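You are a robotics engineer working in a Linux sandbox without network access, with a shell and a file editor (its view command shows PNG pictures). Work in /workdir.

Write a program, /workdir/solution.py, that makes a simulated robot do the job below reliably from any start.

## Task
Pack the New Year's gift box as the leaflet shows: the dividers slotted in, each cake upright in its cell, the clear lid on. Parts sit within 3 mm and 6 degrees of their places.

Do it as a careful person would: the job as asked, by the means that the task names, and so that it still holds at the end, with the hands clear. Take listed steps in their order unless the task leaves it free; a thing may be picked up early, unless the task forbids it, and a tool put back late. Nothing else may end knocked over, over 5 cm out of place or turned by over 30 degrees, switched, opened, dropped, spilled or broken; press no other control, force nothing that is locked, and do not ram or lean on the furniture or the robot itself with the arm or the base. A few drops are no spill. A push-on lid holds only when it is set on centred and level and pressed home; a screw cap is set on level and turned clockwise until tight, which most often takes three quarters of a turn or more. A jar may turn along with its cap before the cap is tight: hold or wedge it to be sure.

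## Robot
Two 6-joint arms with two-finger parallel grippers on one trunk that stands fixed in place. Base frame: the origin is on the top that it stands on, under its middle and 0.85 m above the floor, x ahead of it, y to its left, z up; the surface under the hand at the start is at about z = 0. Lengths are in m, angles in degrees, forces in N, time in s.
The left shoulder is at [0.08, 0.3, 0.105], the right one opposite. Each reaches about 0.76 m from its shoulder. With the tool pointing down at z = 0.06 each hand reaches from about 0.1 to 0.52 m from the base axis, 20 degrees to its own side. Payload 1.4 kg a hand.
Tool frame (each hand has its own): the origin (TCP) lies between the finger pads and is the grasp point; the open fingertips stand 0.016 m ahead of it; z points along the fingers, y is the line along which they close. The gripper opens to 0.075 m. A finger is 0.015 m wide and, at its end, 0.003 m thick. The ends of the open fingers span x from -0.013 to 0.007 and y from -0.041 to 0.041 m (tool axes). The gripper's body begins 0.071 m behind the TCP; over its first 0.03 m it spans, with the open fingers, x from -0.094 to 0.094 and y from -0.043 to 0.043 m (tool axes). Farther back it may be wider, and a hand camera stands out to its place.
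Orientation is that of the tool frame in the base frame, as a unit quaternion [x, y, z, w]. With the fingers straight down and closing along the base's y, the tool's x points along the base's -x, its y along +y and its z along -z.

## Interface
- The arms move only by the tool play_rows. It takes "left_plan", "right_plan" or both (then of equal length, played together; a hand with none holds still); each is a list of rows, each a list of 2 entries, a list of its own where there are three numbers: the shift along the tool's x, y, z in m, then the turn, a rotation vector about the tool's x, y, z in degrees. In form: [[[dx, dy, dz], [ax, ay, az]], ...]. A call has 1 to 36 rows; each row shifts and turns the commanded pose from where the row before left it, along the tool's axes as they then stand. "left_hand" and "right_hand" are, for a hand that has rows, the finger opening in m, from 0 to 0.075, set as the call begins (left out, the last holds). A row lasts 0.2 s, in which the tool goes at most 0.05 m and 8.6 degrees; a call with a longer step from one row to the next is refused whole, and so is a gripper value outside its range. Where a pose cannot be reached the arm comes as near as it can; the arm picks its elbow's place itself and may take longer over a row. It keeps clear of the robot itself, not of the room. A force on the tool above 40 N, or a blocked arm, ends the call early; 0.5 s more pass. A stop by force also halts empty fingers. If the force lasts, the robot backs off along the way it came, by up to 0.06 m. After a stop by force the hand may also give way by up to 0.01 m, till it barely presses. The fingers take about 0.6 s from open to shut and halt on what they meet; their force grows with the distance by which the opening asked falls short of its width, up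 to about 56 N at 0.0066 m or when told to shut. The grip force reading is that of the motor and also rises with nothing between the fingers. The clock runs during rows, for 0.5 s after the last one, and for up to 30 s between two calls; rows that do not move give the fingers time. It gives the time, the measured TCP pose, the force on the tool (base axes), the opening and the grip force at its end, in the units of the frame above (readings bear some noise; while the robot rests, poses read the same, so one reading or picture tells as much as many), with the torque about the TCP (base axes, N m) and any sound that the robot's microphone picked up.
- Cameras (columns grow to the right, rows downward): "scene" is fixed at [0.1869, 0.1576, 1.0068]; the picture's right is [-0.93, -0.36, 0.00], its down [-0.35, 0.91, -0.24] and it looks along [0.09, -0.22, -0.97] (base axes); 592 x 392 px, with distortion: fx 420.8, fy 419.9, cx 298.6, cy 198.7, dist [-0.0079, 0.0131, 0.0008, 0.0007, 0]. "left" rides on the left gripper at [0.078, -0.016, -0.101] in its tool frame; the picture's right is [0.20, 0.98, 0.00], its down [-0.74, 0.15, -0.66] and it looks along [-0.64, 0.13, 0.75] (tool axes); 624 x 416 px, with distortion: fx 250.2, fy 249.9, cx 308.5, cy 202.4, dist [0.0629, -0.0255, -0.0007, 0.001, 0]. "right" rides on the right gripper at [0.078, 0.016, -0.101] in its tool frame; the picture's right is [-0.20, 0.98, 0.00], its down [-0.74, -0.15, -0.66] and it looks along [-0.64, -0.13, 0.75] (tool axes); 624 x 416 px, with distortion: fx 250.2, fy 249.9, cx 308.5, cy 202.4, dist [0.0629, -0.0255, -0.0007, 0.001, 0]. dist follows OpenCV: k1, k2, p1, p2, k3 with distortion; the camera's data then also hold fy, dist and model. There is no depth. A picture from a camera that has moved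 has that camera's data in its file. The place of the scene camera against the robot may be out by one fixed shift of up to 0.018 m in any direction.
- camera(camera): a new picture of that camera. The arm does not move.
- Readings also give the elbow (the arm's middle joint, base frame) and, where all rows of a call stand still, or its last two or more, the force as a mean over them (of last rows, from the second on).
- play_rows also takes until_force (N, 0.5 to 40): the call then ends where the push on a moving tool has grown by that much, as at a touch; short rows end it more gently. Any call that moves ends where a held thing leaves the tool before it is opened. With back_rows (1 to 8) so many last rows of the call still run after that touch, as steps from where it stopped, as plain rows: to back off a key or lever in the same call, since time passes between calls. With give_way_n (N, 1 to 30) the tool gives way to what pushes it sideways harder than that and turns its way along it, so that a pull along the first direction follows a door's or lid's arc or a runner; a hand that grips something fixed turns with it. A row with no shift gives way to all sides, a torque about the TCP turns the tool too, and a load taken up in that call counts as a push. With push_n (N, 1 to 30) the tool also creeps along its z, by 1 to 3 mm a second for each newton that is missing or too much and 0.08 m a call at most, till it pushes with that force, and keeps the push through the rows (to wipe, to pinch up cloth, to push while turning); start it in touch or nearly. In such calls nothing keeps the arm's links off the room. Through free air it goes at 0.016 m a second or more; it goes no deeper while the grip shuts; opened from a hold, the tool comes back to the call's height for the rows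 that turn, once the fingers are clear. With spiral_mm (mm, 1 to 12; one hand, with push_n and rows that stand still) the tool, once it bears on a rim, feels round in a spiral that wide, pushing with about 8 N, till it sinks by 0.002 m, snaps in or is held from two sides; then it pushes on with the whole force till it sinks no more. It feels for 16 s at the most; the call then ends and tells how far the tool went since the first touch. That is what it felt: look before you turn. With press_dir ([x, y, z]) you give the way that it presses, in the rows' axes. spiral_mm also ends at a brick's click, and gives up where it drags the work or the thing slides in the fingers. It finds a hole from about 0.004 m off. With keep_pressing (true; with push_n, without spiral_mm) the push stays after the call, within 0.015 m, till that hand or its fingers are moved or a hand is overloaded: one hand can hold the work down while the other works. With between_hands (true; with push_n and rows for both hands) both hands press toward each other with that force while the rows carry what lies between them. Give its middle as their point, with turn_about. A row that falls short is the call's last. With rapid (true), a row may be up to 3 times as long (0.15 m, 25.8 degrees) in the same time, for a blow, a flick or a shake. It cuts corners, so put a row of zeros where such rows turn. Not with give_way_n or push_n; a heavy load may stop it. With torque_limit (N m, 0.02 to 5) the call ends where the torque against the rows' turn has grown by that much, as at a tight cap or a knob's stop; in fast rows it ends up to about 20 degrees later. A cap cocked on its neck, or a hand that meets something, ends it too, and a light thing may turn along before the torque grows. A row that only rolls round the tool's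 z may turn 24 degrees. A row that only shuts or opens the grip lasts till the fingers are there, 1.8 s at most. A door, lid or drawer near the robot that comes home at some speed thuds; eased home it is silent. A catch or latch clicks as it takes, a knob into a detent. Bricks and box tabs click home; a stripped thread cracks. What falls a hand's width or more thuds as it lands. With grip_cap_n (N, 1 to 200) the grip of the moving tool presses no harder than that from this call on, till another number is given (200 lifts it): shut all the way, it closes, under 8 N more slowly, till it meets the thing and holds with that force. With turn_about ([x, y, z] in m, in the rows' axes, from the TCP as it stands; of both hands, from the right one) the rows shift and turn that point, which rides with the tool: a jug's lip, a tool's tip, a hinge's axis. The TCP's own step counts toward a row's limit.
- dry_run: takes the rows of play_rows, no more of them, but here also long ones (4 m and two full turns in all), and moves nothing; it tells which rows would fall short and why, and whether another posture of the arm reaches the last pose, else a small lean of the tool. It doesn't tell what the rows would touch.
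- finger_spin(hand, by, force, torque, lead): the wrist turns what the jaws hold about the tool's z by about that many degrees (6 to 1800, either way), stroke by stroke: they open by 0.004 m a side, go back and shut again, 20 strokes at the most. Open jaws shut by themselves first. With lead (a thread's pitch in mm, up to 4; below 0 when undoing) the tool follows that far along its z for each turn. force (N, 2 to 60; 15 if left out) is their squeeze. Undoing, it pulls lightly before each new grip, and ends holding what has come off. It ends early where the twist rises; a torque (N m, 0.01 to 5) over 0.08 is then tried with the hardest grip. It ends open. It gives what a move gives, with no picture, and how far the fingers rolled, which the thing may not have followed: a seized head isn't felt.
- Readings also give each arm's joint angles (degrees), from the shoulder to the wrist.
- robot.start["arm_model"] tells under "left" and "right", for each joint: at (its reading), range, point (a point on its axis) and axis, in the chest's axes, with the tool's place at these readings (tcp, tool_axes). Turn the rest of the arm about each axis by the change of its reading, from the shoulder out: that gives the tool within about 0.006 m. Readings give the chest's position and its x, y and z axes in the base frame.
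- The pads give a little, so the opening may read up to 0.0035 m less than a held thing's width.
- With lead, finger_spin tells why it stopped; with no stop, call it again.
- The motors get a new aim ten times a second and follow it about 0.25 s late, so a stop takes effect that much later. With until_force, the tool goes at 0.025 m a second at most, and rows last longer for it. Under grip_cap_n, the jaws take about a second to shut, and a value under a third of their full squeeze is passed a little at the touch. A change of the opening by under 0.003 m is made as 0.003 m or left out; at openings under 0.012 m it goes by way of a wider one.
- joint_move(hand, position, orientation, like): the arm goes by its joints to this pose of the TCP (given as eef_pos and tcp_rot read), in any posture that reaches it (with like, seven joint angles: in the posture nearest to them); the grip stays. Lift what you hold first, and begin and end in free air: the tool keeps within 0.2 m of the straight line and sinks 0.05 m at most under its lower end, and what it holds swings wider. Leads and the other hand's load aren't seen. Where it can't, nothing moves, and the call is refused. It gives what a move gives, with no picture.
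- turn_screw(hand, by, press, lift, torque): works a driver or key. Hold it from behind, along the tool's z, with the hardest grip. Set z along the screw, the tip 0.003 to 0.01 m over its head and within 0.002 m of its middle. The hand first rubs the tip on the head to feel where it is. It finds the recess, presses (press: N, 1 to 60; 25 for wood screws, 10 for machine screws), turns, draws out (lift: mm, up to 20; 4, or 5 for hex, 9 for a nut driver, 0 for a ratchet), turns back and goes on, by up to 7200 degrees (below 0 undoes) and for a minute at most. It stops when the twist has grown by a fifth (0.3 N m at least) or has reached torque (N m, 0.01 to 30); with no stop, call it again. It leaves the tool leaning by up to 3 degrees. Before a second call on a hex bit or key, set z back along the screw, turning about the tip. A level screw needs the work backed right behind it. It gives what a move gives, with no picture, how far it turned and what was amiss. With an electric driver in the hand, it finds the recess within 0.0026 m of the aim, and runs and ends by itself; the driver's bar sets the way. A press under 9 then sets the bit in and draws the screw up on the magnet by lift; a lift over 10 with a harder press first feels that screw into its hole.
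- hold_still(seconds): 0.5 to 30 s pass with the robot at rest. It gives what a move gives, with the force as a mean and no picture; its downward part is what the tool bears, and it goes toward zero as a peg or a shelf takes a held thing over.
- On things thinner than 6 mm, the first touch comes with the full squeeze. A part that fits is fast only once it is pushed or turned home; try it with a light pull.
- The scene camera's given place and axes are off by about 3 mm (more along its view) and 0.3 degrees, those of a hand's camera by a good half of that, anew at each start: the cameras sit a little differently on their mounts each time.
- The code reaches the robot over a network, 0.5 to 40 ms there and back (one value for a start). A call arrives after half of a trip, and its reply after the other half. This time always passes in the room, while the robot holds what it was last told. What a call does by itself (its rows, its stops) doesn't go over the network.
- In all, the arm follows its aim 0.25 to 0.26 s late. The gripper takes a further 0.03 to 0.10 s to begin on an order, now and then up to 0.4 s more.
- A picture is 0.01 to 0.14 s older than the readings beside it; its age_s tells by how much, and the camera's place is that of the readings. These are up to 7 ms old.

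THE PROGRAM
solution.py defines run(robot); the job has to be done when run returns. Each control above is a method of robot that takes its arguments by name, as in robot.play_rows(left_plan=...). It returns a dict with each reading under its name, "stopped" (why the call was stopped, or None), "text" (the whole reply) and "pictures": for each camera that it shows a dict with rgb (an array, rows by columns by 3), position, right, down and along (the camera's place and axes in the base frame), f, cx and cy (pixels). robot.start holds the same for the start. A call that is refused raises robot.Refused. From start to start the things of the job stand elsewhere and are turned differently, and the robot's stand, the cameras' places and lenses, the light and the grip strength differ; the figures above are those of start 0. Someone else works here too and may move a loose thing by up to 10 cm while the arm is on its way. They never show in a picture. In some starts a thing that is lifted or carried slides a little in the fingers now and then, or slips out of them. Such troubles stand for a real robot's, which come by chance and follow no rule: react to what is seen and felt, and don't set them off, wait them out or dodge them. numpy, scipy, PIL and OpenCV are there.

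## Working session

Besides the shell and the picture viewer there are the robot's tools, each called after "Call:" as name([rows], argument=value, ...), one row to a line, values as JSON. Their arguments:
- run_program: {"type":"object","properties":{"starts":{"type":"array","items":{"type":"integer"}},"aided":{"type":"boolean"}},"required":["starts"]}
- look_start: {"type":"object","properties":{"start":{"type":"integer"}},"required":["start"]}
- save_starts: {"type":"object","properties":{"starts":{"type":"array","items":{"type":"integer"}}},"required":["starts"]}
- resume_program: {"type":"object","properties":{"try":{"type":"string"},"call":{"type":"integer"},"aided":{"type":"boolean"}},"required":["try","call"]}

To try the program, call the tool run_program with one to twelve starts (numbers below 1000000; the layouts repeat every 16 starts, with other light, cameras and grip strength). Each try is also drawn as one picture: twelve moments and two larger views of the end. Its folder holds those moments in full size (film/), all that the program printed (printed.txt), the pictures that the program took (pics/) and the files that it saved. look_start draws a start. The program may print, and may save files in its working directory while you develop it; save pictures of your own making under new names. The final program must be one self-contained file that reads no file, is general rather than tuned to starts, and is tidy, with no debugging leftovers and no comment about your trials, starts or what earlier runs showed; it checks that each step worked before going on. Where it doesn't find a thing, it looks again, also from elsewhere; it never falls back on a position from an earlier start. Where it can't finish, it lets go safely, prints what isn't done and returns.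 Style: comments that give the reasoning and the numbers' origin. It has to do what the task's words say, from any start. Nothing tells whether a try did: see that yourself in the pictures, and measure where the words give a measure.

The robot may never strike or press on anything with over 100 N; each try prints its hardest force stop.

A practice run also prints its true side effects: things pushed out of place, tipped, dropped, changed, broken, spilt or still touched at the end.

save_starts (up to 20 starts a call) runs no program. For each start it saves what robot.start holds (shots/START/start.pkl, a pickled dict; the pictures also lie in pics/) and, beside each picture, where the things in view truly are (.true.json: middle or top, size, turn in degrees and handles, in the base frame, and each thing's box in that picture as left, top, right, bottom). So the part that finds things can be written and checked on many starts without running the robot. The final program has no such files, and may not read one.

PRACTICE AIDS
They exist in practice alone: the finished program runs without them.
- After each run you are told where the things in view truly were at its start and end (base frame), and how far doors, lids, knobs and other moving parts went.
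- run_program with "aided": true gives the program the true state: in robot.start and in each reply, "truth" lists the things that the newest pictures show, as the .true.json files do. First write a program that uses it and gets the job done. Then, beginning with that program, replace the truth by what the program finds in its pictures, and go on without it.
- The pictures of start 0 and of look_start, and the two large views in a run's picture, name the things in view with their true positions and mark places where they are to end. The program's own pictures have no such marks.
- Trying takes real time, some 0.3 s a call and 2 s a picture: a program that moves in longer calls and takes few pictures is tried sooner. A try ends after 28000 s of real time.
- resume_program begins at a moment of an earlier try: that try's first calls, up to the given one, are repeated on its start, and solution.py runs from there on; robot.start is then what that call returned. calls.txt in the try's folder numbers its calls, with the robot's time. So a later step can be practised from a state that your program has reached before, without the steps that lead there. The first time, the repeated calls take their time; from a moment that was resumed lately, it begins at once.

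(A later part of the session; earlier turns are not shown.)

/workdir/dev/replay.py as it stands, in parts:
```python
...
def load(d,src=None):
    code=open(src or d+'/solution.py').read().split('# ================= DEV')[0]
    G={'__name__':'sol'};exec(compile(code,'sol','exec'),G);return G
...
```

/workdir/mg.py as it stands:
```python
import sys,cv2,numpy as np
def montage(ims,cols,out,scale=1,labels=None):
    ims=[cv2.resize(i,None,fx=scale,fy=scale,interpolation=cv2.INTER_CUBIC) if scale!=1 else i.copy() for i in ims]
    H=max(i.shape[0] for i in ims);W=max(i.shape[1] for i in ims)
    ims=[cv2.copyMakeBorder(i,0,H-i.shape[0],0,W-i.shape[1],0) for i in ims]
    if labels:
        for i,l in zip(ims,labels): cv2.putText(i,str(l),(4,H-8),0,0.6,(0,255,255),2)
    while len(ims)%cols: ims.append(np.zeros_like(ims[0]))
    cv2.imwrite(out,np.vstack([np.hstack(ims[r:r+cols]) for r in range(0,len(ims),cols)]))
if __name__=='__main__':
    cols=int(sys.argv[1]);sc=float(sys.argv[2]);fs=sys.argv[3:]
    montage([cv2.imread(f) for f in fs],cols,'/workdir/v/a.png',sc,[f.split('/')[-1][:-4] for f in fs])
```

Call:
run_program(starts=[0,8,19,7,2,5], aided=true)

```text
start 0: the program ran to its end; ended at 509 s after 396 calls; force stops 0; side effects: none; picture: runs/016_start0/film.png
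truly, at the start (base frame, m): long divider middle [0.434, -0.23, 0.025], turned -101.0 degrees; short divider middle [0.403, -0.224, 0.025], turned -101.0 degrees; short divider middle [0.371, -0.218, 0.025], turned -101.0 degrees; short divider middle [0.34, -0.211, 0.025], turned -101.0 degrees; green tea cake middle [0.278, 0.082, 0.03], turned -11.0 degrees; canele middle [0.416, 0.119, 0.03], turned -11.0 degrees; strawberry cake middle [0.476, -0.274, 0.03], turned -11.0 degrees; canele middle [0.353, 0.132, 0.03], turned -11.0 degrees; canele middle [0.404, 0.057, 0.03], turned -11.0 degrees; strawberry cake middle [0.29, 0.144, 0.03], turned -11.0 degrees; canele middle [0.341, 0.07, 0.03], turned -11.0 degrees; green tea cake middle [0.492, -0.196, 0.03], turned -11.0 degrees; gift box lid middle [0.503, 0.001, 0.044], turned -101.0 degrees; shop scale tare button middle [0.456, 0.25, 0.064], slid to -0.0 (shut 0.0, open 0.002); rusk pouch middle [0.288, -0.405, 0.011], turned -103.0 degrees; gift box middle [0.261, -0.18, 0.025], turned -101.0 degrees
truly, at the end (base frame, m): long divider middle [0.26, -0.181, 0.03], turned -101.0 degrees; short divider middle [0.252, -0.225, 0.03], turned 169.0 degrees; short divider middle [0.26, -0.181, 0.03], turned 169.0 degrees; short divider middle [0.268, -0.139, 0.03], turned 169.0 degrees; green tea cake middle [0.295, -0.12, 0.035], turned -35.0 degrees; canele middle [0.233, -0.2, 0.035], turned -58.0 degrees; strawberry cake middle [0.277, -0.208, 0.035], turned 6.0 degrees; canele middle [0.251, -0.11, 0.035], turned -48.0 degrees; canele middle [0.268, -0.251, 0.035], turned -45.0 degrees; strawberry cake middle [0.242, -0.156, 0.035], turned -37.0 degrees; canele middle [0.284, -0.164, 0.035], turned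 -34.0 degrees; green tea cake middle [0.224, -0.242, 0.035], turned -31.0 degrees; gift box lid middle [0.26, -0.182, 0.049], turned -102.0 degrees; rusk pouch middle [0.288, -0.405, 0.011], turned -103.0 degrees; rusk pouch middle [0.266, -0.518, 0.011], turned -98.0 degrees; gift box middle [0.26, -0.181, 0.025], turned -101.0 degrees
truly, parts that move: shop scale tare button slides from 0 (shut) to 2 (open) mm: -0 at the start, -0 to -0 on the way, -0 at the end
long divider [ 0.5 -0.1]
short divider [-0.3 -0.8]
short divider [-0.3 -0.2]
short divider [ 0.7 -0.3]
green tea cake [0.3 0.6]
canele [-0.7  0.1]
strawberry cake [ 0.7 -0.5]
canele [-0.1 -0.2]
canele [-0.1  1.1]
strawberry cake [-0.6 -0.1]
canele [-1.1 -1.5]
green tea cake [-1.5 -0.2]
lid [-0.7 -0.7]

start 8: the program ran to its end; ended at 579 s after 443 calls; force stops 0; side effects: gb cake7 broken; picture: runs/016_start8/film.png
truly, at the start (base frame, m): long divider middle [0.48, -0.06, 0.025], turned -83.0 degrees; short divider middle [0.448, -0.064, 0.025], turned -83.0 degrees; short divider middle [0.417, -0.068, 0.025], turned -83.0 degrees; short divider middle [0.385, -0.072, 0.025], turned -83.0 degrees; green tea cake middle [0.234, 0.188, 0.03], turned 7.0 degrees; canele middle [0.354, 0.266, 0.03], turned 7.0 degrees; strawberry cake middle [0.534, -0.089, 0.03], turned 7.0 degrees; canele middle [0.29, 0.258, 0.03], turned 7.0 degrees; canele middle [0.361, 0.203, 0.03], turned 7.0 degrees; strawberry cake middle [0.226, 0.25, 0.03], turned 7.0 degrees; canele middle [0.298, 0.196, 0.03], turned 7.0 degrees; green tea cake middle [0.524, -0.009, 0.03], turned 7.0 degrees; gift box lid middle [0.473, 0.181, 0.044], turned -83.0 degrees; rusk pouch middle [0.396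, -0.272, 0.011], turned -85.0 degrees; shop scale tare button middle [0.35, 0.403, 0.064], slid to -0.0 (shut 0.0, open 0.002); rusk pouch middle [0.41, -0.386, 0.011], turned -80.0 degrees
truly, at the end (base frame, m): long divider middle [0.299, -0.068, 0.03], turned -83.0 degrees; short divider middle [0.304, -0.112, 0.03], turned 7.0 degrees; short divider middle [0.298, -0.069, 0.03], turned -173.0 degrees; short divider middle [0.293, -0.025, 0.03], turned -173.0 degrees; green tea cake middle [0.312, 0.0, 0.035], turned -9.0 degrees; canele middle [0.28, -0.092, 0.035], turned -47.0 degrees; strawberry cake middle [0.322, -0.089, 0.035], turned 23.0 degrees; canele middle [0.268, -0.005, 0.035], turned -39.0 degrees; canele middle [0.328, -0.131, 0.035], turned -34.0 degrees; strawberry cake middle [0.274, -0.048, 0.035], turned -60.0 degrees; canele middle [0.318, -0.043, 0.035], turned -22.0 degrees; green tea cake middle [0.526, -0.008, 0.03], turned 18.0 degrees; gift box lid middle [0.298, -0.068, 0.049], turned -83.0 degrees; rusk pouch middle [0.41, -0.386, 0.011], turned -80.0 degrees; rusk pouch middle [0.396, -0.272, 0.011], turned -85.0 degrees; shop scale middle [0.485, 0.48, 0.21], turned -83.0 degrees
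truly, parts that move: shop scale tare button slides from 0 (shut) to 2 (open) mm: -0 at the start, -0 to -0 on the way, -0 at the end
long divider [0.3 0.2]
short divider [ 0.  -0.7]
short divider [-0.3 -0.6]
short divider [-0.1 -0.3]
halted green tea cake stopped in row 1 (left hand): the held thing left the tool; the commanded p 28.400000000000002 2.6
put again green tea cake
green tea cake [-0.6 -0.6]
canele [0.9 0. ]
strawberry cake [-1.9 -1.6] [-3.5 -2.4]
strawberry cake [-1.  -1.4]
canele [-0.6  0.3]
canele [-0.2  0.5]
strawberry cake [0.1 0.9]
halted canele stopped in row 11 (left hand): the held thing left the tool; the commanded  28.1 1.7
put again canele
canele [ 0.1 -0.1]
green tea cake
lid [-0.3  0. ]

start 19: the program ran to its end; ended at 528 s after 392 calls; force stops 0; side effects: none; picture: runs/016_start19/film.png
truly, at the start (base frame, m): long divider middle [0.449, -0.171, 0.025], turned -95.0 degrees; short divider middle [0.417, -0.168, 0.025], turned -95.0 degrees; short divider middle [0.385, -0.165, 0.025], turned -95.0 degrees; short divider middle [0.353, -0.163, 0.025], turned -95.0 degrees; green tea cake middle [0.259, 0.123, 0.03], turned -5.0 degrees; canele middle [0.392, 0.174, 0.03], turned -5.0 degrees; strawberry cake middle [0.495, -0.21, 0.03], turned -5.0 degrees; canele middle [0.328, 0.18, 0.03], turned -5.0 degrees; canele middle [0.387, 0.111, 0.03], turned -5.0 degrees; strawberry cake middle [0.265, 0.185, 0.03], turned -5.0 degrees; canele middle [0.323, 0.117, 0.03], turned -5.0 degrees; green tea cake middle [0.502, -0.13, 0.03], turned -5.0 degrees; gift box lid middle [0.491, 0.066, 0.044], turned -95.0 degrees; shop scale tare button middle [0.417, 0.309, 0.064], slid to -0.0 (shut 0.0,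 open 0.002); rusk pouch middle [0.323, -0.361, 0.011], turned -97.0 degrees; shop scale middle [0.565, 0.356, 0.21], turned -95.0 degrees
truly, at the end (base frame, m): long divider middle [0.269, -0.141, 0.03], turned -95.0 degrees; short divider middle [0.265, -0.185, 0.03], turned 175.0 degrees; short divider middle [0.269, -0.141, 0.03], turned 175.0 degrees; short divider middle [0.273, -0.098, 0.03], turned 175.0 degrees; green tea cake middle [0.297, -0.078, 0.035], turned -28.0 degrees; canele middle [0.247, -0.16, 0.035], turned -77.0 degrees; strawberry cake middle [0.289, -0.165, 0.035], turned 13.0 degrees; canele middle [0.253, -0.072, 0.035], turned -45.0 degrees; canele middle [0.286, -0.208, 0.035], turned -35.0 degrees; strawberry cake middle [0.249, -0.116, 0.035], turned -41.0 degrees; canele middle [0.291, -0.121, 0.035], turned -26.0 degrees; green tea cake middle [0.24, -0.206, 0.035], turned 0.0 degrees; gift box lid middle [0.271, -0.141, 0.049], turned -95.0 degrees; rusk pouch middle [0.323, -0.361, 0.011], turned -97.0 degrees; rusk pouch middle [0.313, -0.475, 0.011], turned -92.0 degrees; shop scale tare button middle [0.417, 0.309, 0.064], slid to -0.0 (shut 0.0, open 0.002)
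truly, parts that move: shop scale tare button slides from 0 (shut) to 2 (open) mm: -0 at the start, -0 to -0 on the way, -0 at the end
long divider [ 0.4 -0.1]
short divider [-0.  -0.7]
short divider [-0.1 -0.1]
short divider [-0.1 -0.3]
green tea cake [ 0.2 -0.8]
canele [-1.8  0.3]
halted strawberry cake stopped in row 1 (right hand): the held thing left the tool; the commanded  29.1 2.8
put again strawberry cake
strawberry cake [0.4 0.3]
canele [-0.3  0.5]
canele [-0.5  0.7]
strawberry cake [-0.1  1.1]
canele [1.  0.8]
green tea cake [-1.  -0.6]
lid [1.2 0.1]

start 7: the program ran to its end; ended at 569 s after 406 calls; force stops 0; side effects: gb cake5 broken; picture: runs/016_start7/film.png
truly, at the start (base frame, m): long divider middle [0.447, -0.179, 0.025], turned -98.0 degrees; short divider middle [0.416, -0.175, 0.025], turned -98.0 degrees; short divider middle [0.384, -0.17, 0.025], turned -98.0 degrees; short divider middle [0.352, -0.166, 0.025], turned -98.0 degrees; green tea cake middle [0.272, 0.123, 0.03], turned -8.0 degrees; canele middle [0.408, 0.169, 0.03], turned -8.0 degrees; strawberry cake middle [0.492, -0.22, 0.03], turned -8.0 degrees; canele middle [0.344, 0.177, 0.03], turned -8.0 degrees; canele middle [0.399, 0.106, 0.03], turned -8.0 degrees; strawberry cake middle [0.281, 0.186, 0.03], turned -8.0 degrees; canele middle [0.336, 0.115, 0.03], turned -8.0 degrees; green tea cake middle [0.503, -0.141, 0.03], turned -8.0 degrees; gift box lid middle [0.501, 0.056, 0.044], turned -98.0 degrees; shop scale tare button middle [0.439, 0.301, 0.064], slid to -0.0 (shut 0.0, open 0.002); rusk pouch middle [0.313, -0.363, 0.011], turned -100.0 degrees; shop scale middle [0.59, 0.342, 0.21], turned -98.0 degrees
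truly, at the end (base frame, m): long divider middle [0.27, -0.141, 0.03], turned -98.0 degrees; short divider middle [0.264, -0.185, 0.03], turned 172.0 degrees; short divider middle [0.27, -0.141, 0.03], turned 173.0 degrees; short divider middle [0.276, -0.097, 0.03], turned 173.0 degrees; green tea cake middle [0.3, -0.077, 0.035], turned -26.0 degrees; canele middle [0.246, -0.159, 0.035], turned -73.0 degrees; strawberry cake middle [0.288, -0.166, 0.035], turned 13.0 degrees; canele middle [0.257, -0.072, 0.035], turned -48.0 degrees; canele middle [0.283, -0.209, 0.035], turned -35.0 degrees; strawberry cake middle [0.252, -0.116, 0.035], turned -50.0 degrees; canele middle [0.295, -0.12, 0.035], turned -36.0 degrees; green tea cake middle [0.239, -0.203, 0.035], turned -22.0 degrees; gift box lid middle [0.272, -0.141, 0.049], turned -98.0 degrees; shop scale tare button middle [0.439, 0.301, 0.064], slid to -0.0 (shut 0.0, open 0.002); rusk pouch middle [0.297, -0.476, 0.011], turned -95.0 degrees; sealer time dial middle [0.386, -0.589, 0.03], turned to 0.0 degrees (shut 0.0, open 180.0)
truly, parts that move: shop scale tare button slides from 0 (shut) to 2 (open) mm: -0 at the start, -0 to -0 on the way, -0 at the end; sealer time dial turns from 0 (shut) to 180 (open) degrees: 0 at the start, 0 to 0 on the way, 0 at the end; sealer arm turns from 0 (shut) to 20 (open) degrees: -0 at the start, -0 to -0 on the way, -0 at the end
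long divider [0.5 0.1]
short divider [ 0.1 -0.8]
short divider [-0.2 -0.3]
short divider [-0.2 -0.5]
green tea cake [-1.   1.2]
canele [-0.   0.9]
strawberry cake [-0.3 -0.5]
canele [-0.8 -0.2]
canele [-0.3  0.7]
strawberry cake [ 2.2 -0.1]
failed canele False
canele [1.  0.3]
green tea cake [ 0.1 -0.2]
lid [ 1.2 -0.4]

start 2: the program ran to its end; ended at 531 s after 403 calls; force stops 0; side effects: none; picture: runs/016_start2/film.png
truly, at the start (base frame, m): long divider middle [0.45, -0.169, 0.025], turned -95.0 degrees; short divider middle [0.418, -0.167, 0.025], turned -95.0 degrees; short divider middle [0.387, -0.164, 0.025], turned -95.0 degrees; short divider middle [0.355, -0.161, 0.025], turned -95.0 degrees; green tea cake middle [0.261, 0.124, 0.03], turned -5.0 degrees; canele middle [0.394, 0.176, 0.03], turned -5.0 degrees; strawberry cake middle [0.497, -0.208, 0.03], turned -5.0 degrees; canele middle [0.33, 0.181, 0.03], turned -5.0 degrees; canele middle [0.388, 0.113, 0.03], turned -5.0 degrees; strawberry cake middle [0.266, 0.187, 0.03], turned -5.0 degrees; canele middle [0.325, 0.119, 0.03], turned -5.0 degrees; green tea cake middle [0.504, -0.129, 0.03], turned -5.0 degrees; gift box lid middle [0.493, 0.068, 0.044], turned -95.0 degrees; shop scale tare button middle [0.419, 0.31, 0.064], slid to -0.0 (shut 0.0, open 0.002); rusk pouch middle [0.325, -0.359, 0.011], turned -97.0 degrees; shop scale middle [0.567, 0.358, 0.21], turned -95.0 degrees
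truly, at the end (base frame, m): long divider middle [0.271, -0.14, 0.03], turned -95.0 degrees; short divider middle [0.267, -0.184, 0.03], turned 175.0 degrees; short divider middle [0.271, -0.14, 0.03], turned 175.0 degrees; short divider middle [0.275, -0.096, 0.03], turned 176.0 degrees; green tea cake middle [0.297, -0.075, 0.035], turned -20.0 degrees; canele middle [0.247, -0.157, 0.035], turned -78.0 degrees; strawberry cake middle [0.291, -0.164, 0.035], turned 14.0 degrees; canele middle [0.255, -0.072, 0.035], turned -43.0 degrees; canele middle [0.286, -0.207, 0.035], turned -35.0 degrees; strawberry cake middle [0.252, -0.115, 0.035], turned -41.0 degrees; canele middle [0.297, -0.118, 0.035], turned -32.0 degrees; green tea cake middle [0.243, -0.203, 0.035], turned -24.0 degrees; gift box lid middle [0.272, -0.139, 0.049], turned -95.0 degrees; rusk pouch middle [0.325, -0.359, 0.011], turned -97.0 degrees; rusk pouch middle [0.315, -0.474, 0.011], turned -92.0 degrees; shop scale tare button middle [0.419, 0.31, 0.064], slid to -0.0 (shut 0.0, open 0.002)
truly, parts that move: shop scale tare button slides from 0 (shut) to 2 (open) mm: -0 at the start, -0 to -0 on the way, -0 at the end
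long divider [ 0.6 -0.2]
short divider [-0.  -0.5]
short divider [-0.2 -0.4]
short divider [ 0.1 -0.3]
green tea cake [-1.5  0. ]
canele [1.6 1.5] [2.3 1.1]
strawberry cake [-0.1  0. ]
canele [-1.4  0.7]
canele [ 0.2 -0.3]
strawberry cake [0.8 0.5]
canele [-0.2  1.4]
green tea cake [-0.6  0.6]
lid [0.3 1.2]

start 5: the program ran to its end; ended at 530 s after 409 calls; force stops 0; side effects: none; picture: runs/016_start5/film.png
truly, at the start (base frame, m): long divider middle [0.477, -0.09, 0.025], turned -86.0 degrees; short divider middle [0.445, -0.092, 0.025], turned -86.0 degrees; short divider middle [0.413, -0.095, 0.025], turned -86.0 degrees; short divider middle [0.381, -0.097, 0.025], turned -86.0 degrees; green tea cake middle [0.244, 0.17, 0.03], turned 4.0 degrees; canele middle [0.367, 0.242, 0.03], turned 4.0 degrees; strawberry cake middle [0.529, -0.122, 0.03], turned 4.0 degrees; canele middle [0.303, 0.237, 0.03], turned 4.0 degrees; canele middle [0.372, 0.179, 0.03], turned 4.0 degrees; strawberry cake middle [0.239, 0.233, 0.03], turned 4.0 degrees; canele middle [0.308, 0.175, 0.03], turned 4.0 degrees; green tea cake middle [0.523, -0.042, 0.03], turned 4.0 degrees; gift box lid middle [0.482, 0.151, 0.044], turned -86.0 degrees; shop scale tare button middle [0.371, 0.379, 0.064], slid to -0.0 (shut 0.0, open 0.002); rusk pouch middle [0.382, -0.297, 0.011], turned -88.0 degrees; rusk pouch middle [0.39, -0.412, 0.011], turned -83.0 degrees
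truly, at the end (base frame, m): long divider middle [0.295, -0.089, 0.03], turned -86.0 degrees; short divider middle [0.297, -0.133, 0.03], turned 4.0 degrees; short divider middle [0.295, -0.089, 0.03], turned -176.0 degrees; short divider middle [0.292, -0.044, 0.03], turned -176.0 degrees; green tea cake middle [0.312, -0.019, 0.035], turned -12.0 degrees; canele middle [0.274, -0.111, 0.035], turned -72.0 degrees; strawberry cake middle [0.317, -0.109, 0.035], turned 19.0 degrees; canele middle [0.267, -0.023, 0.035], turned -38.0 degrees; canele middle [0.321, -0.152, 0.035], turned -35.0 degrees; strawberry cake middle [0.271, -0.067, 0.035], turned -59.0 degrees; canele middle [0.315, -0.065, 0.035], turned -23.0 degrees; green tea cake middle [0.275, -0.156, 0.035], turned 10.0 degrees; gift box lid middle [0.295, -0.088, 0.049], turned -86.0 degrees; shop scale tare button middle [0.371, 0.379, 0.064], slid to -0.0 (shut 0.0, open 0.002); rusk pouch middle [0.382, -0.297, 0.011], turned -88.0 degrees; rusk pouch middle [0.39, -0.412, 0.011], turned -83.0 degrees
truly, parts that move: shop scale tare button slides from 0 (shut) to 2 (open) mm: -0 at the start, -0 to -0 on the way, -0 at the end
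long divider [ 0.4 -0.1]
short divider [ 0.2 -0. ]
short divider [-0.2 -0.7]
short divider [-0.1 -0.6]
green tea cake [-0.4  1.2]
canele [ 0.5 -0.4]
strawberry cake [-0.6  0.1]
canele [-0.6  0.8]
canele [-0.8  0.8]
strawberry cake [-0.1  0.2]
canele [-0.1  0.5]
green tea cake [-1.8 -0.1]
lid [ 0.3 -0.2]
```

```bash
cd /workdir && (python3 dev/replay.py 016_start8 0 2000 > /tmp/t8.txt & python3 dev/replay.py 016_start7 0 2000 > /tmp/t7.txt; wait); tac /tmp/t8.txt | sed '/step green/q' | tac | sed '/step lid/q'; echo; tac /tmp/t7.txt | sed '/step strawb/q' | tac | sed '/step green/q' | head -70
```

```text
373 > step green tea cake 
373 > survey green tea cake
373 > park right
373 > park left
374 go l z115 miss [-1.5 -0 -2 0 -0.4 0.1]
375 go l z151 miss [1.2 1.9 0.3 -0.5 0.4 -0.5]
376 > calibrate right
378 go r z88 miss [-1.1 -0.2 -1.2 0.1 -0.3 -0.2]
379 thing True [230.3 32.4 -1.3 0 0 25.2] T [230.5 31.1 0 ] tilt 0 0/0 83/83
380 go r z71 miss [0.2 0.4 -0 0 0.1 -0.1]
381 thing True [229.9 32.7 -1.1 0 0 25.2] T [230.5 31.1 0 ] tilt 0 0/0 76/80
382 go r z55 miss [1.1 -0.1 -0.1 0 0.2 -0.2]
383 thing True [229.9 32.6 -0.3 0 0 25.2] T [230.5 31.1 0 ] tilt 0 0/0 75/87
384 fingers (32.7,) 32.7 0.3
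385 fingers (29.1,) 29.0 0.1
386 fingers (30.57,) 29.0 0.0
387 fingers (34.97,) 35.3 0.0
388 fingers (30.57,) 30.4 0.1
389 fingers (26.97,) 25.1 3.0
389 > put right 
390 go r z85 miss [-0.5 0.3 -0.2 -0.1 -0.1 -0 ]
391 load False box [230 33.2 30.4 0.1 -0.1 25.3] held [18.3 0.1 40.4] T [232.6 31.9 0 ] tilt 0 0/0 2/69 7/80
392 go r z111 miss [-3.4 -0 -1.6 -0 -1 0.1]
394 go r z111 miss [-1.7 -0.5 -0.4 0.4 0 0.5]
394 > set_in right 
394 > aim right 
395 load False box [-20.5 -64.8 57.6 0 -0.2 28.5] held [18.3 0.1 40.4] T [21.2 65.9 5 ] tilt 0 84/85 0/0 0/63
396 go r z94 miss [0.1 0.7 0.3 -0.3 0.1 -0.1]
397 load False box [-22.7 -65 38.6 0.2 0.1 29.4] held [18.3 0.1 40.4] T [21.2 65.9 5 ] tilt 0 82/83 0/0 0/0
398 go r z76 miss [0.6 -0.8 1 0.2 0.4 -0.2]
399 load False box [-21.3 -66.6 20.1 -0.3 0.3 29.1] held [18.3 0.1 40.4] T [21.2 65.9 5 ] tilt 0 79/79 0/0 0/0
400 go r z63 miss [1.6 1.6 1.1 -0.6 0.3 -0 ]
400 > aim right 
401 load False box [-23.7 -64.6 6 0.5 0.3 29.4] held [18.3 0.1 40.4] T [21.2 65.9 5 ] tilt 0 70/70 0/0 0/0
403 load False box [-21.7 -66.8 6.2 -0.3 0.1 29.2] held [18.3 0.1 40.4] T [21.2 65.9 5 ] tilt 0 69/69 0/0 0/0
404 fingers (37.1,) 37.0 0.0
405 go r z92 miss [-0.8 0.1 -0 -0 -0.2 -0 ]
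405 > sits right 
406 thing False [-22 -66 5 0 0 29.] T [21.2 65.9 5 ] tilt 0 83/83 0/0
407 go r z127 miss [-2.7 0 -1.7 -0 -0.8 0.1]
408 thing False [-22 -66 5 0 0 29.] T [21.2 65.9 5 ] tilt 0 70/70 0/0
green tea cake
408 > step lid 

263 > step strawberry cake 
263 > survey strawberry cake
263 > park right
263 > park left
264 go l z115 miss [-1.7 0.3 -1.5 0 -0.3 -0 ]
265 go l z151 miss [0.9 0.3 -1 -0 0.3 0.4]
266 > calibrate left
268 go l z106 miss [-0.6 -1.1 -1 -0 -0.3 -1 ]
269 thing True [-33.7 325.7 0.3 0 0 -18.7] T [-35.5 324.2 0 ] tilt 0 18/21 80/80
270 go l z72 miss [0.3 0.7 0.4 0 0.2 0.2]
271 thing True [-32.3 325.4 0.4 0 0 -18.7] T [-35.5 324.2 0 ] tilt 0 17/21 80/80
272 go l z56 miss [0.2 0.2 0.8 0 0.2 0.1]
273 thing True [-32.8 325.6 0.1 0 0 -18.7] T [-35.5 324.2 0 ] tilt 0 18/21 79/80
274 fingers (32.7,) 33.0 0.1
275 fingers (29.1,) 28.8 0.0
276 fingers (30.300000000000004,) 28.8 0.0
277 fingers (34.7,) 34.8 0.1
278 fingers (30.300000000000004,) 30.8 0.1
279 fingers (26.700000000000003,) 25.2 2.6
279 > put left 
280 go l z85 miss [0.6 -0.1 -0.4 0.1 -0.1 0.1]
281 load True box [-33 325.6 30.2 -0 -0.4 -18.8] held [9.2 0.1 43.1] T [-36.5 324.1 30 ] tilt 0 19/21 58/58 58/58
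282 go l z111 miss [-1.3 -0.1 -0.7 0 -0.7 -0 ]
284 go l z111 miss [-0 0.3 -0.4 0.1 -0.1 0.1]
284 > set_in left 
284 > aim left 
285 load True box [-22.1 22.5 56.5 -0 0.2 -58.2] held [9.5 0 42.9] T [-22.3 22.1 56 ] tilt 1 119/125 46/53 47/53
286 go l z94 miss [0.3 0.3 2.5 0 0.3 -0 ]
287 load True box [-22.1 22 36.1 0 0.4 -58.2] held [9.4 -0 42.8] T [-21.2 21.3 36 ] tilt 1 125/130 39/40 38/40
288 go l z76 miss [-0.4 0 1.3 -0 0.4 0.1]
289 load True box [-21.7 21.3 19.9 0.1 0.3 -58.3] held [9.4 0 42.9] T [-21.2 21.3 19 ] tilt 1 121/125 25/30 26/30
290 go l z63 miss [0.8 0.8 1.9 -0.1 0.1 0.1]
290 > aim left 
291 load False box [-21.1 22.8 5.9 0.2 0.1 -58.1] held [9.4 0 42.9] T [-21.4 23.2 6 ] tilt 0 110/117 7/10 7/10
293 load False box [-21.5 21.8 5.7 -0.1 0 -58.2] held [9.4 0 42.9] T [-21.3 22.3 6 ] tilt 0 114/116 8/9 8/9
294 go l z63 miss [-0 -0.2 -1.6 0 0 0.1]
295 load False box [-23 23.4 7.8 0.1 0.4 -58.3] held [9.4 0 42.9] T [-23.4 23 9 ] tilt 0 101/112 8/10 9/12
297 load True box [-20.4 19.8 8.6 -0 -0.7 -58.2] held [9 0 42.8] T [-21 20.3 9 ] tilt 1 115/119 16/21 18/21
299 load False box [-23.2 24.4 8.1 0 0.4 -58.2] held [9 0 42.8] T [-23.7 24.9 9 ] tilt 1 112/115 6/7 6/7
301 load False box [-21.5 21.4 8.7 0 -0.3 -58.3] held [9 0 42.8] T [-22.3 22.1 9 ] tilt 0 115/118 12/13 12/13
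302 fingers (34.2,) 34.2 0.0
303 go l z94 miss [1.4 -0.2 0.3 0.1 0.2 0.1]
303 > sits left 
304 thing False [-22 22 5 0 0 -58.2] T [-21.3 22.3 5 ] tilt 0 122/125 15/45
305 go l z129 miss [-0.1 -0.3 1 0.1 -0.2 -0 ]
306 thing True [-19.8 22.2 5.1 0 0 -58.2] T [-21.3 22.3 5 ] tilt 0 111/119 40/65
strawberry cake [ 2.2 -0.1]
306 > step canele 
306 > survey canele
306 > park right
306 > park left
307 go l z151 miss [2.5 0.7 -0.3 0 0.2 1.2]
308 > calibrate left
310 go l z106 miss [-1.9 -1.5 -0.7 0.4 -0.2 -0.1]
311 thing False [95.7 327.6 -0 0 0 12.9] T [22.8 312.2 0 ] tilt 0 0/0 0/0
311 < take False
failed canele False
312 fingers (83.2,) 74.2 0.1
313 go l z138 miss [0.2 -0.1 -0 -0 0.2 0 ]
313 > survey canele
313 > park right
313 > park left
314 go l z151 miss [0.9 -0.1 -1 -0.3 0 -0 ]
315 > calibrate left
317 go l z106 miss [1 -0.8 0.8 -0 0.1 -0.2]
318 thing True [25.6 314.7 -1.1 0 0 7.8] T [22.8 312.2 0 ] tilt 0 0/0 80/86
319 go l z71 miss [-0.3 0.6 0.3 -0.2 0 0.1]
320 thing True [26 313.7 -0.6 0 0 7.8] T [22.8 312.2 0 ] tilt 0 0/0 76/82
321 go l z55 miss [-0.2 0.2 0.5 -0.1 0.1 -0.2]
322 thing True [25.8 313.4 -0.2 0 0 7.8] T [22.8 312.2 0 ] tilt 0 0/0 74/82
```

```bash
cd /workdir && cat > dev/pinches.py <<'E'
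import pickle,glob,sys,numpy as np
for f in sorted(sum([glob.glob(f'/workdir/runs/{a}*/log.pkl') for a in sys.argv[1:]],[])):
    s,log=pickle.load(open(f,'rb'));prev=s;line='';T=s.get('truth',[])
    for i,(n,k,r) in enumerate(log):
        if isinstance(r,str): continue
        T=r.get('truth',T)
        h=[h for h in('left','right') if h+'_hand' in k and 'grip_cap_n' in k and 0.02<k[h+'_hand']<0.0365]
        if h:
            h=h[0];p=np.array(r[h+'_eef_pos'])
            if not line:
                c=[t for t in T if 'cake' in t['name'] or 'canele' in t['name']]
                t=min(c,key=lambda t:np.linalg.norm(p[:2]-t['centre'][:2])) if c else dict(name='?')
                line=f"{f[14:-8]} {i+1} {h[0]} {t['name'][:6]}"
            line+=" | %.1f>%.1f %.1fN %.2fs%s"%(1000*k[h+'_hand'],1000*r[h+'_opening'],r[h+'_grip_force'],r['time']-prev['time'],' LEFT' if r['stopped'] else '')
        elif line:
            if 'canele' not in line or 'all' in sys.argv: print(line)
            line=''
        if 'time' in r: prev=r
E
python3 dev/pinches.py 013 014 016 | cut -c1-260
```

```text
014_start0 118 r green  | 32.7>32.8 0.1N 1.10s | 29.1>29.1 2.6N 1.40s LEFT
014_start0 174 r strawb | 32.7>33.0 0.1N 1.00s | 29.1>29.4 1.4N 0.70s | 31.6>32.2 0.0N 1.20s | 28.0>27.2 4.5N 1.40s LEFT
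014_start19 126 r green  | 32.7>33.0 0.0N 1.10s | 29.1>29.4 2.0N 1.20s
014_start19 180 r strawb | 32.7>32.7 0.1N 1.10s | 29.1>28.8 3.1N 1.50s LEFT
014_start8 138 l green  | 32.7>33.0 0.0N 1.10s | 29.1>29.4 1.6N 1.20s | 31.7>32.3 0.1N 1.20s | 28.1>28.1 2.9N 1.60s LEFT
014_start8 201 r strawb | 32.7>32.7 0.1N 1.10s | 29.1>29.0 2.0N 1.40s LEFT
014_start8 235 r strawb | 32.7>33.0 0.2N 1.00s | 29.1>29.4 1.5N 0.70s | 31.7>32.3 0.1N 1.20s | 28.1>27.1 4.4N 1.10s LEFT
014_start8 274 r strawb | 32.7>33.0 0.0N 0.90s | 29.1>29.4 2.1N 1.10s LEFT
016_start0 119 r green  | 32.7>32.8 0.1N 1.00s | 29.1>29.1 2.6N 1.70s LEFT
016_start0 176 r strawb | 32.7>32.8 0.1N 1.10s | 29.1>29.1 1.6N 0.90s LEFT | 31.7>32.2 0.0N 1.30s | 28.1>28.6 2.5N 0.70s
016_start0 281 r strawb | 32.7>33.0 0.1N 1.00s | 29.1>29.4 2.0N 1.30s
016_start0 337 r green  | 32.7>33.0 0.1N 1.00s | 29.1>29.4 2.2N 0.70s
016_start19 123 r green  | 32.7>32.7 0.1N 1.10s | 29.1>28.5 3.5N 1.50s LEFT
016_start19 182 r strawb | 32.7>32.7 0.0N 1.20s | 29.1>29.1 2.1N 0.70s
016_start19 278 l strawb | 32.7>33.0 0.1N 1.10s | 29.1>29.4 2.5N 1.30s
016_start19 340 r green  | 32.7>33.0 0.1N 1.10s | 29.1>29.4 2.6N 0.70s
016_start2 134 l green  | 32.7>33.0 0.0N 1.10s | 29.1>29.4 3.1N 1.20s
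016_start2 197 r strawb | 32.7>33.0 0.1N 1.10s | 29.1>29.4 2.2N 0.70s
016_start2 289 l strawb | 32.7>33.0 0.0N 1.10s | 29.1>29.4 2.9N 1.20s
016_start2 353 r green  | 32.7>33.0 0.1N 1.00s | 29.1>29.7 2.6N 1.30s
016_start5 129 l green  | 32.7>33.0 0.0N 1.00s | 29.1>29.4 2.5N 1.30s
016_start5 191 r strawb | 32.7>32.5 0.0N 1.00s | 29.1>28.6 3.4N 1.50s LEFT
016_start5 280 l strawb | 32.7>32.8 0.8N 1.00s | 29.1>28.6 4.3N 0.90s
016_start5 346 r green  | 32.7>33.0 0.1N 1.00s | 29.1>29.4 2.7N 1.30s
016_start7 128 l green  | 32.7>33.0 0.0N 1.00s | 29.1>28.4 3.4N 1.60s LEFT
016_start7 187 r strawb | 32.7>33.0 0.3N 1.00s | 29.1>28.4 3.4N 1.50s LEFT
016_start7 274 l strawb | 32.7>33.0 0.1N 1.00s | 29.1>28.8 0.0N 1.60s LEFT | 30.3>28.8 0.0N 0.70s | 34.7>34.8 0.1N 1.00s | 30.3>30.8 0.1N 0.70s | 26.7>25.2 2.6N 0.70s LEFT
016_start7 302 l strawb | 34.2>34.2 0.0N 1.00s
016_start7 351 r green  | 32.7>33.0 0.0N 1.00s | 29.1>28.4 3.6N 1.50s LEFT
016_start8 125 l green  | 32.7>33.0 0.1N 1.10s | 29.1>29.4 1.7N 1.30s | 31.8>32.3 0.0N 0.70s | 28.2>28.7 2.3N 0.70s
016_start8 185 r strawb | 32.7>33.0 0.0N 1.10s | 29.1>29.4 1.8N 1.20s | 31.9>32.3 0.1N 1.30s | 28.3>28.7 2.0N 0.70s
016_start8 216 r strawb | 32.7>32.7 0.1N 0.90s | 29.1>29.0 1.9N 1.60s LEFT | 31.8>32.0 0.0N 1.20s | 28.2>28.4 2.5N 1.30s
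016_start8 317 l strawb | 32.7>33.0 0.3N 5.60s | 29.1>28.4 3.3N 1.40s LEFT
016_start8 384 r green  | 32.7>32.7 0.3N 1.10s | 29.1>29.0 0.1N 1.50s LEFT | 30.6>29.0 0.0N 0.70s | 35.0>35.3 0.0N 1.10s | 30.6>30.4 0.1N 1.00s | 27.0>25.1 3.0N 0.70s
```

```bash
cd /workdir && cp solution.py /tmp/sol016.py && cat > solution.py <<'E'
import numpy as np,time,pickle
def run(robot):
    Z=[[0,0,0],[0,0,0]];rng=np.random.default_rng(0);out=[]
    def f(w,rows,**k):
        time.sleep(rng.uniform(0,.1))
        r=robot.play_rows(left_plan=rows,left_hand=w/1000,**k);return r['left_opening']*1000,r['time']
    for name,rows,k,step in [('cap',[Z],dict(grip_cap_n=200),3.6),('nocap',[Z],{},3.6),('4rows',[Z]*4,{},3.6),('3.0',[Z],{},3.02),('move',[[[0,0,.0002],[0,0,0]],[[0,0,-.0002],[0,0,0]]],{},3.6),('4.4',[Z],{},4.4)]:
        res=[]
        for i in range(8):
            a,t=f(54,[Z])
            for w in 29.1+step*np.array([2,1,0]):
                b,t1=f(w,rows,**k);res.append('%+.1f(%.1f)'%(b-w,t1-t));t=t1
            res.append('|')
        print(name,' '.join(res))
E
```

```text
(no output)
```

Call:
run_program(starts=[7], aided=true)

```text
start 7: the program ran to its end; ended at 205 s after 192 calls; force stops 0; side effects: none; picture: runs/017_start7/film.png
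truly, at the start (base frame, m): long divider middle [0.447, -0.179, 0.025], turned -98.0 degrees; short divider middle [0.416, -0.175, 0.025], turned -98.0 degrees; short divider middle [0.384, -0.17, 0.025], turned -98.0 degrees; short divider middle [0.352, -0.166, 0.025], turned -98.0 degrees; green tea cake middle [0.272, 0.123, 0.03], turned -8.0 degrees; canele middle [0.408, 0.169, 0.03], turned -8.0 degrees; strawberry cake middle [0.492, -0.22, 0.03], turned -8.0 degrees; canele middle [0.344, 0.177, 0.03], turned -8.0 degrees; canele middle [0.399, 0.106, 0.03], turned -8.0 degrees; strawberry cake middle [0.281, 0.186, 0.03], turned -8.0 degrees; canele middle [0.336, 0.115, 0.03], turned -8.0 degrees; green tea cake middle [0.503, -0.141, 0.03], turned -8.0 degrees; gift box lid middle [0.501, 0.056, 0.044], turned -98.0 degrees; shop scale tare button middle [0.439, 0.301, 0.064], slid to -0.0 (shut 0.0, open 0.002); rusk pouch middle [0.313, -0.363, 0.011], turned -100.0 degrees; shop scale middle [0.59, 0.342, 0.21], turned -98.0 degrees
truly, at the end (base frame, m): long divider middle [0.447, -0.179, 0.025], turned -98.0 degrees; short divider middle [0.416, -0.175, 0.025], turned -98.0 degrees; short divider middle [0.384, -0.17, 0.025], turned -98.0 degrees; short divider middle [0.352, -0.166, 0.025], turned -98.0 degrees; green tea cake middle [0.272, 0.123, 0.03], turned -8.0 degrees; canele middle [0.408, 0.169, 0.03], turned -8.0 degrees; strawberry cake middle [0.492, -0.22, 0.03], turned -8.0 degrees; canele middle [0.344, 0.177, 0.03], turned -8.0 degrees; canele middle [0.399, 0.106, 0.03], turned -8.0 degrees; strawberry cake middle [0.281, 0.186, 0.03], turned -8.0 degrees; canele middle [0.336, 0.115, 0.03], turned -8.0 degrees; green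 tea cake middle [0.503, -0.141, 0.03], turned -8.0 degrees; gift box lid middle [0.501, 0.056, 0.044], turned -98.0 degrees; shop scale tare button middle [0.439, 0.301, 0.064], slid to -0.0 (shut 0.0, open 0.002); rusk pouch middle [0.313, -0.363, 0.011], turned -100.0 degrees; shop scale middle [0.59, 0.342, 0.21], turned -98.0 degrees
truly, parts that move: shop scale tare button slides from 0 (shut) to 2 (open) mm: -0 at the start, -0 to -0 on the way, -0 at the end
cap -0.3(1.0) +0.3(0.7) -0.1(0.7) | -0.3(1.0) +0.3(0.8) -0.1(1.3) | -0.3(1.0) +0.3(0.8) -0.1(0.7) | -0.3(0.9) +0.3(1.4) -0.1(0.7) | -0.3(1.0) +0.3(1.2) -0.1(1.3) | -0.3(0.9) +0.3(1.3) -0.1(1.3) | -0.3(1.0) +0.3(1.3) -0.1(1.3) | -0.3(1.0) +0.3(0.8) -0.1(0.8) |
nocap -0.3(1.0) +0.3(1.3) -0.1(1.2) | -0.3(1.0) +0.3(0.8) -0.1(1.3) | -0.3(0.7) +0.3(0.8) -0.1(1.2) | -0.3(1.0) +0.3(1.3) -0.1(1.3) | -0.3(1.0) +0.3(1.3) -0.1(1.2) | -0.3(0.9) +0.3(1.3) -0.1(0.7) | -0.3(1.0) +0.3(0.7) -0.1(1.2) | -0.3(0.9) +0.3(1.3) -0.1(0.8) |
4rows -0.3(1.6) +0.3(1.3) -0.1(1.4) | -0.3(1.5) +0.3(1.4) -0.1(1.4) | -0.3(1.6) +0.3(1.4) -0.1(1.3) | -0.3(1.6) +0.3(1.4) -0.1(1.4) | -0.3(1.6) +0.3(1.4) -0.1(1.4) | -0.3(1.6) +0.3(1.4) -0.1(1.4) | -0.3(1.6) +0.3(1.4) -0.1(1.5) | -0.3(1.6) +0.3(1.4) -0.1(1.4) |
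3.0 -0.1(1.2) -0.1(0.8) -0.1(0.8) | -0.1(0.9) -0.1(1.3) -0.1(1.4) | -0.1(1.0) -0.1(1.3) -0.1(1.3) | -0.1(1.0) -0.1(1.3) -0.1(0.7) | -0.1(0.9) -0.1(0.8) -0.1(1.3) | -0.1(0.9) -0.1(1.3) -0.1(0.8) | -0.1(1.0) -0.1(0.8) -0.1(0.8) | -0.1(1.0) -0.1(1.3) -0.1(1.2) |
move -0.3(1.1) +0.3(1.0) -0.1(1.0) | -0.3(1.1) +0.3(1.0) -0.1(1.0) | -0.3(1.2) +0.3(1.0) -0.1(0.9) | -0.3(1.2) +0.3(1.0) -0.1(0.9) | -0.3(1.2) +0.3(0.9) -0.1(1.0) | -0.3(1.2) +0.3(0.9) -0.1(1.0) | -0.3(1.2) +0.3(0.9) -0.1(1.0) | -0.3(1.2) +0.3(1.0) -0.1(1.4) |
4.4 +0.1(0.9) +0.5(0.8) -0.1(1.0) | +0.1(1.0) +0.5(0.9) -0.1(1.2) | +0.1(1.0) +0.5(1.0) -0.1(1.0) | +0.1(1.0) +0.5(0.8) -0.1(0.8) | +0.1(1.0) +0.5(1.0) -0.1(1.0) | +0.1(0.9) +0.5(0.8) -0.1(0.9) | +0.1(1.2) +0.5(0.9) -0.1(1.1) | +0.1(1.0) +0.5(0.9) -0.1(1.0) |
```

```bash
cd /workdir && sed -n 125,130p runs/016_start7/calls.txt | cut -c1-200; cat > solution.py <<'E'
import numpy as np,time,pickle
def run(robot):
    Z=[[0,0,0],[0,0,0]];rng=np.random.default_rng(0);T=[0]
    M=[[[0,0,.0002],[0,0,0]],[[0,0,-.0002],[0,0,0]]]
    def f(w,rows=[Z],**k):
        time.sleep(rng.uniform(0,.1))
        r=robot.play_rows(left_plan=rows,**({} if w is None else dict(left_hand=w/1000)),**k);dt=r['time']-T[0];T[0]=r['time']
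        return '%.1f/%.1f%s'%(r['left_opening']*1000,r['left_grip_force'],'L' if r['stopped'] else '')+('(%.1f)'%dt if w and w<32 else '')
    for seq,rows in [((34,31),[Z]),((35,31),[Z]),((40,31),[Z]),((33,30),[Z]),((34,30),[Z]),((40,30),[Z]),((33,30),M),((34,30),M),((33,29),M),((32,29),[Z]),((33,29),[Z]),((40,29),[Z])]:
        res=[]
        for i in range(6):
            f(44)
            a=f(seq[0]);b=f(seq[1],rows);c=f(None)
            res.append(f'{a} {b} {c}')
        print(seq,len(rows),' | '.join(res))
E
```

```text
125 209.7 s camera
126 211.3 s play_rows
127 211.3 s camera
128 212.3 s play_rows
129 213.9 s play_rows
130 216.0 s play_rows
```

Call:
resume_program(try="016_start7", call=127, aided=true)

```text
start 7: the program ran to its end; ended at 479 s after 288 calls; force stops 0; side effects: gb cake0 broken; picture: runs/018_start7/film.png
truly, at the start (base frame, m): long divider middle [0.447, -0.179, 0.025], turned -98.0 degrees; short divider middle [0.416, -0.175, 0.025], turned -98.0 degrees; short divider middle [0.384, -0.17, 0.025], turned -98.0 degrees; short divider middle [0.352, -0.166, 0.025], turned -98.0 degrees; green tea cake middle [0.272, 0.123, 0.03], turned -8.0 degrees; canele middle [0.408, 0.169, 0.03], turned -8.0 degrees; strawberry cake middle [0.492, -0.22, 0.03], turned -8.0 degrees; canele middle [0.344, 0.177, 0.03], turned -8.0 degrees; canele middle [0.399, 0.106, 0.03], turned -8.0 degrees; strawberry cake middle [0.281, 0.186, 0.03], turned -8.0 degrees; canele middle [0.336, 0.115, 0.03], turned -8.0 degrees; green tea cake middle [0.503, -0.141, 0.03], turned -8.0 degrees; gift box lid middle [0.501, 0.056, 0.044], turned -98.0 degrees; shop scale tare button middle [0.439, 0.301, 0.064], slid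 to -0.0 (shut 0.0, open 0.002); rusk pouch middle [0.313, -0.363, 0.011], turned -100.0 degrees; shop scale middle [0.59, 0.342, 0.21], turned -98.0 degrees
truly, at the end (base frame, m): long divider middle [0.27, -0.141, 0.03], turned -98.0 degrees; short divider middle [0.264, -0.185, 0.03], turned 172.0 degrees; short divider middle [0.27, -0.141, 0.03], turned 173.0 degrees; short divider middle [0.276, -0.098, 0.03], turned 172.0 degrees; green tea cake middle [0.271, 0.124, 0.03], turned 5.0 degrees; canele middle [0.408, 0.169, 0.03], turned -8.0 degrees; strawberry cake middle [0.492, -0.22, 0.03], turned -8.0 degrees; canele middle [0.344, 0.177, 0.03], turned -8.0 degrees; canele middle [0.399, 0.106, 0.03], turned -8.0 degrees; strawberry cake middle [0.281, 0.186, 0.03], turned -8.0 degrees; canele middle [0.336, 0.115, 0.03], turned -8.0 degrees; green tea cake middle [0.503, -0.141, 0.03], turned -8.0 degrees; gift box lid middle [0.502, 0.056, 0.044], turned -98.0 degrees; rusk pouch middle [0.297, -0.476, 0.011], turned -95.0 degrees; gift packing tray middle [0.38, -0.054, 0.011], turned -98.0 degrees; sealer time dial middle [0.386, -0.589, 0.03], turned to 0.0 degrees (shut 0.0, open 180.0)
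truly, parts that move: shop scale tare button slides from 0 (shut) to 2 (open) mm: -0 at the start, -0 to -0 on the way, -0 at the end; sealer time dial turns from 0 (shut) to 180 (open) degrees: 0 at the start, 0 to 0 on the way, 0 at the end
0 30.8/1.2L(1.0) 30.8/1.7 | 33.8/0.0 31.0/0.9L(1.1) 31.0/1.2 | 34.0/0.0 30.0/2.0L(0.8) 30.0/1.9 | 34.0/0.1 29.6/2.5L(1.0) 29.6/2.2
(35, 31) 1 35.6/0.1 29.8/1.9L(1.2) 29.8/2.6 | 34.8/0.0 31.0/1.0L(1.1) 31.0/1.3 | 35.0/0.1 29.6/2.4L(1.0) 29.6/2.8 | 35.6/0.1 30.8/1.5L(1.0) 30.8/1.0 | 34.8/0.0 31.0/1.4L(1.1) 31.0/1.4 | 35.0/0.0 29.6/2.6L(0.9) 29.8/2.2
(40, 31) 1 39.8/0.1 31.0/1.6(0.8) 31.0/1.3L | 40.0/0.0 29.8/2.6L(0.9) 29.8/2.3 | 39.8/0.0 31.0/1.8L(1.2) 31.0/1.8 | 40.0/0.0 29.6/2.1L(1.0) 29.6/2.4 | 39.6/0.1 30.8/1.4L(1.1) 30.8/1.7 | 39.8/0.2 31.0/1.5L(1.2) 31.0/1.2
(33, 30) 1 33.0/0.1 29.6/2.2L(1.0) 29.6/2.3 | 32.6/0.7 29.2/3.0L(1.0) 29.2/3.0 | 33.2/0.1 29.6/2.6L(1.0) 29.6/2.4 | 33.6/0.1 28.8/3.4L(1.0) 28.8/3.7 | 32.8/0.3 28.4/3.2L(0.8) 28.6/3.4 | 32.6/0.1 29.2/3.2L(0.9) 29.2/2.6
(34, 30) 1 34.2/0.1 29.6/2.6L(1.1) 29.6/2.7 | 33.6/0.0 30.0/1.8L(1.6) 30.0/1.4 | 34.0/0.1 29.6/1.9L(1.0) 29.6/3.1 | 34.4/0.0 29.6/2.5L(1.0) 29.6/2.3 | 33.6/0.0 30.0/2.0L(1.4) 30.0/2.6 | 34.0/0.0 29.4/2.7L(1.0) 29.4/2.8
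(40, 30) 1 40.4/0.1 29.2/2.9L(1.1) 29.2/2.5 | 40.2/0.2 29.6/0.1L(1.1) 29.6/0.1 | 39.6/0.0 29.8/0.6(0.9) 29.8/0.4 | 39.8/0.0 29.8/0.2(1.0) 29.8/0.3 | 39.8/0.0 29.8/0.0(1.0) 29.8/0.6 | 39.8/0.1 29.8/0.0(1.2) 29.8/0.0
(33, 30) 2 32.8/0.1 29.8/0.0(1.0) 29.8/0.1 | 32.8/0.0 29.8/0.1(0.9) 29.8/0.0 | 32.8/0.0 29.8/0.1(1.0) 29.8/0.1 | 32.8/0.1 29.8/0.1(1.0) 29.8/0.0 | 32.8/0.0 29.8/0.1(0.9) 29.8/0.1 | 32.8/0.1 29.8/0.0(0.9) 29.8/0.1
(34, 30) 2 33.8/0.0 29.8/0.1(1.0) 29.8/0.1 | 33.8/0.0 29.8/0.0(1.0) 29.8/0.1 | 33.8/0.0 29.8/0.0(1.0) 29.8/0.0 | 33.8/0.1 29.8/0.1(0.9) 29.8/0.1 | 33.8/0.0 29.8/0.1(1.0) 29.8/0.1 | 33.8/0.1 29.8/0.1(0.9) 29.8/0.0
(33, 29) 2 32.8/0.0 29.0/0.6(1.0) 29.0/0.9 | 33.0/0.0 29.2/0.6(1.0) 29.2/0.3 | 33.2/0.1 29.2/0.9(1.0) 29.2/0.3 | 33.2/0.1 27.2/1.9(1.0) 30.0/0.1 | 33.2/0.0 29.2/0.3(0.9) 29.2/0.6 | 33.2/0.0 28.8/0.7(1.8) 28.8/0.9
(32, 29) 1 31.6/0.0 28.8/1.1(0.8) 28.8/0.9 | 31.8/0.1 29.0/1.2(1.3) 29.0/1.3 | 32.0/0.0 29.2/0.2(0.8) 29.2/0.3 | 32.0/0.0 29.2/0.3(1.3) 29.2/0.1 | 32.0/0.0 29.2/0.0(0.7) 29.2/0.0 | 32.0/0.0 29.2/0.1(0.8) 29.2/0.0
(33, 29) 1 33.2/0.1 29.2/0.1(1.0) 29.2/0.0 | 33.2/0.1 29.2/0.0(1.0) 29.2/0.1 | 33.2/0.1 29.2/0.0(0.7) 29.2/0.0 | 33.2/0.1 29.2/0.0(0.9) 29.2/0.1 | 33.2/0.0 29.2/0.0(0.9) 29.2/0.1 | 33.2/0.1 29.2/0.0(0.8) 29.2/0.0
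(40, 29) 1 40.0/0.1 29.2/0.1(0.9) 29.2/0.0 | 40.0/0.0 29.2/0.0(1.0) 29.2/0.1 | 40.0/0.1 29.2/0.1(1.0) 29.2/0.0 | 40.0/0.0 29.2/0.1(1.4) 29.2/0.0 | 40.0/0.0 29.2/0.0(1.1) 29.2/0.1 | 40.0/0.0 29.2/0.1(1.0) 29.2/0.1
```

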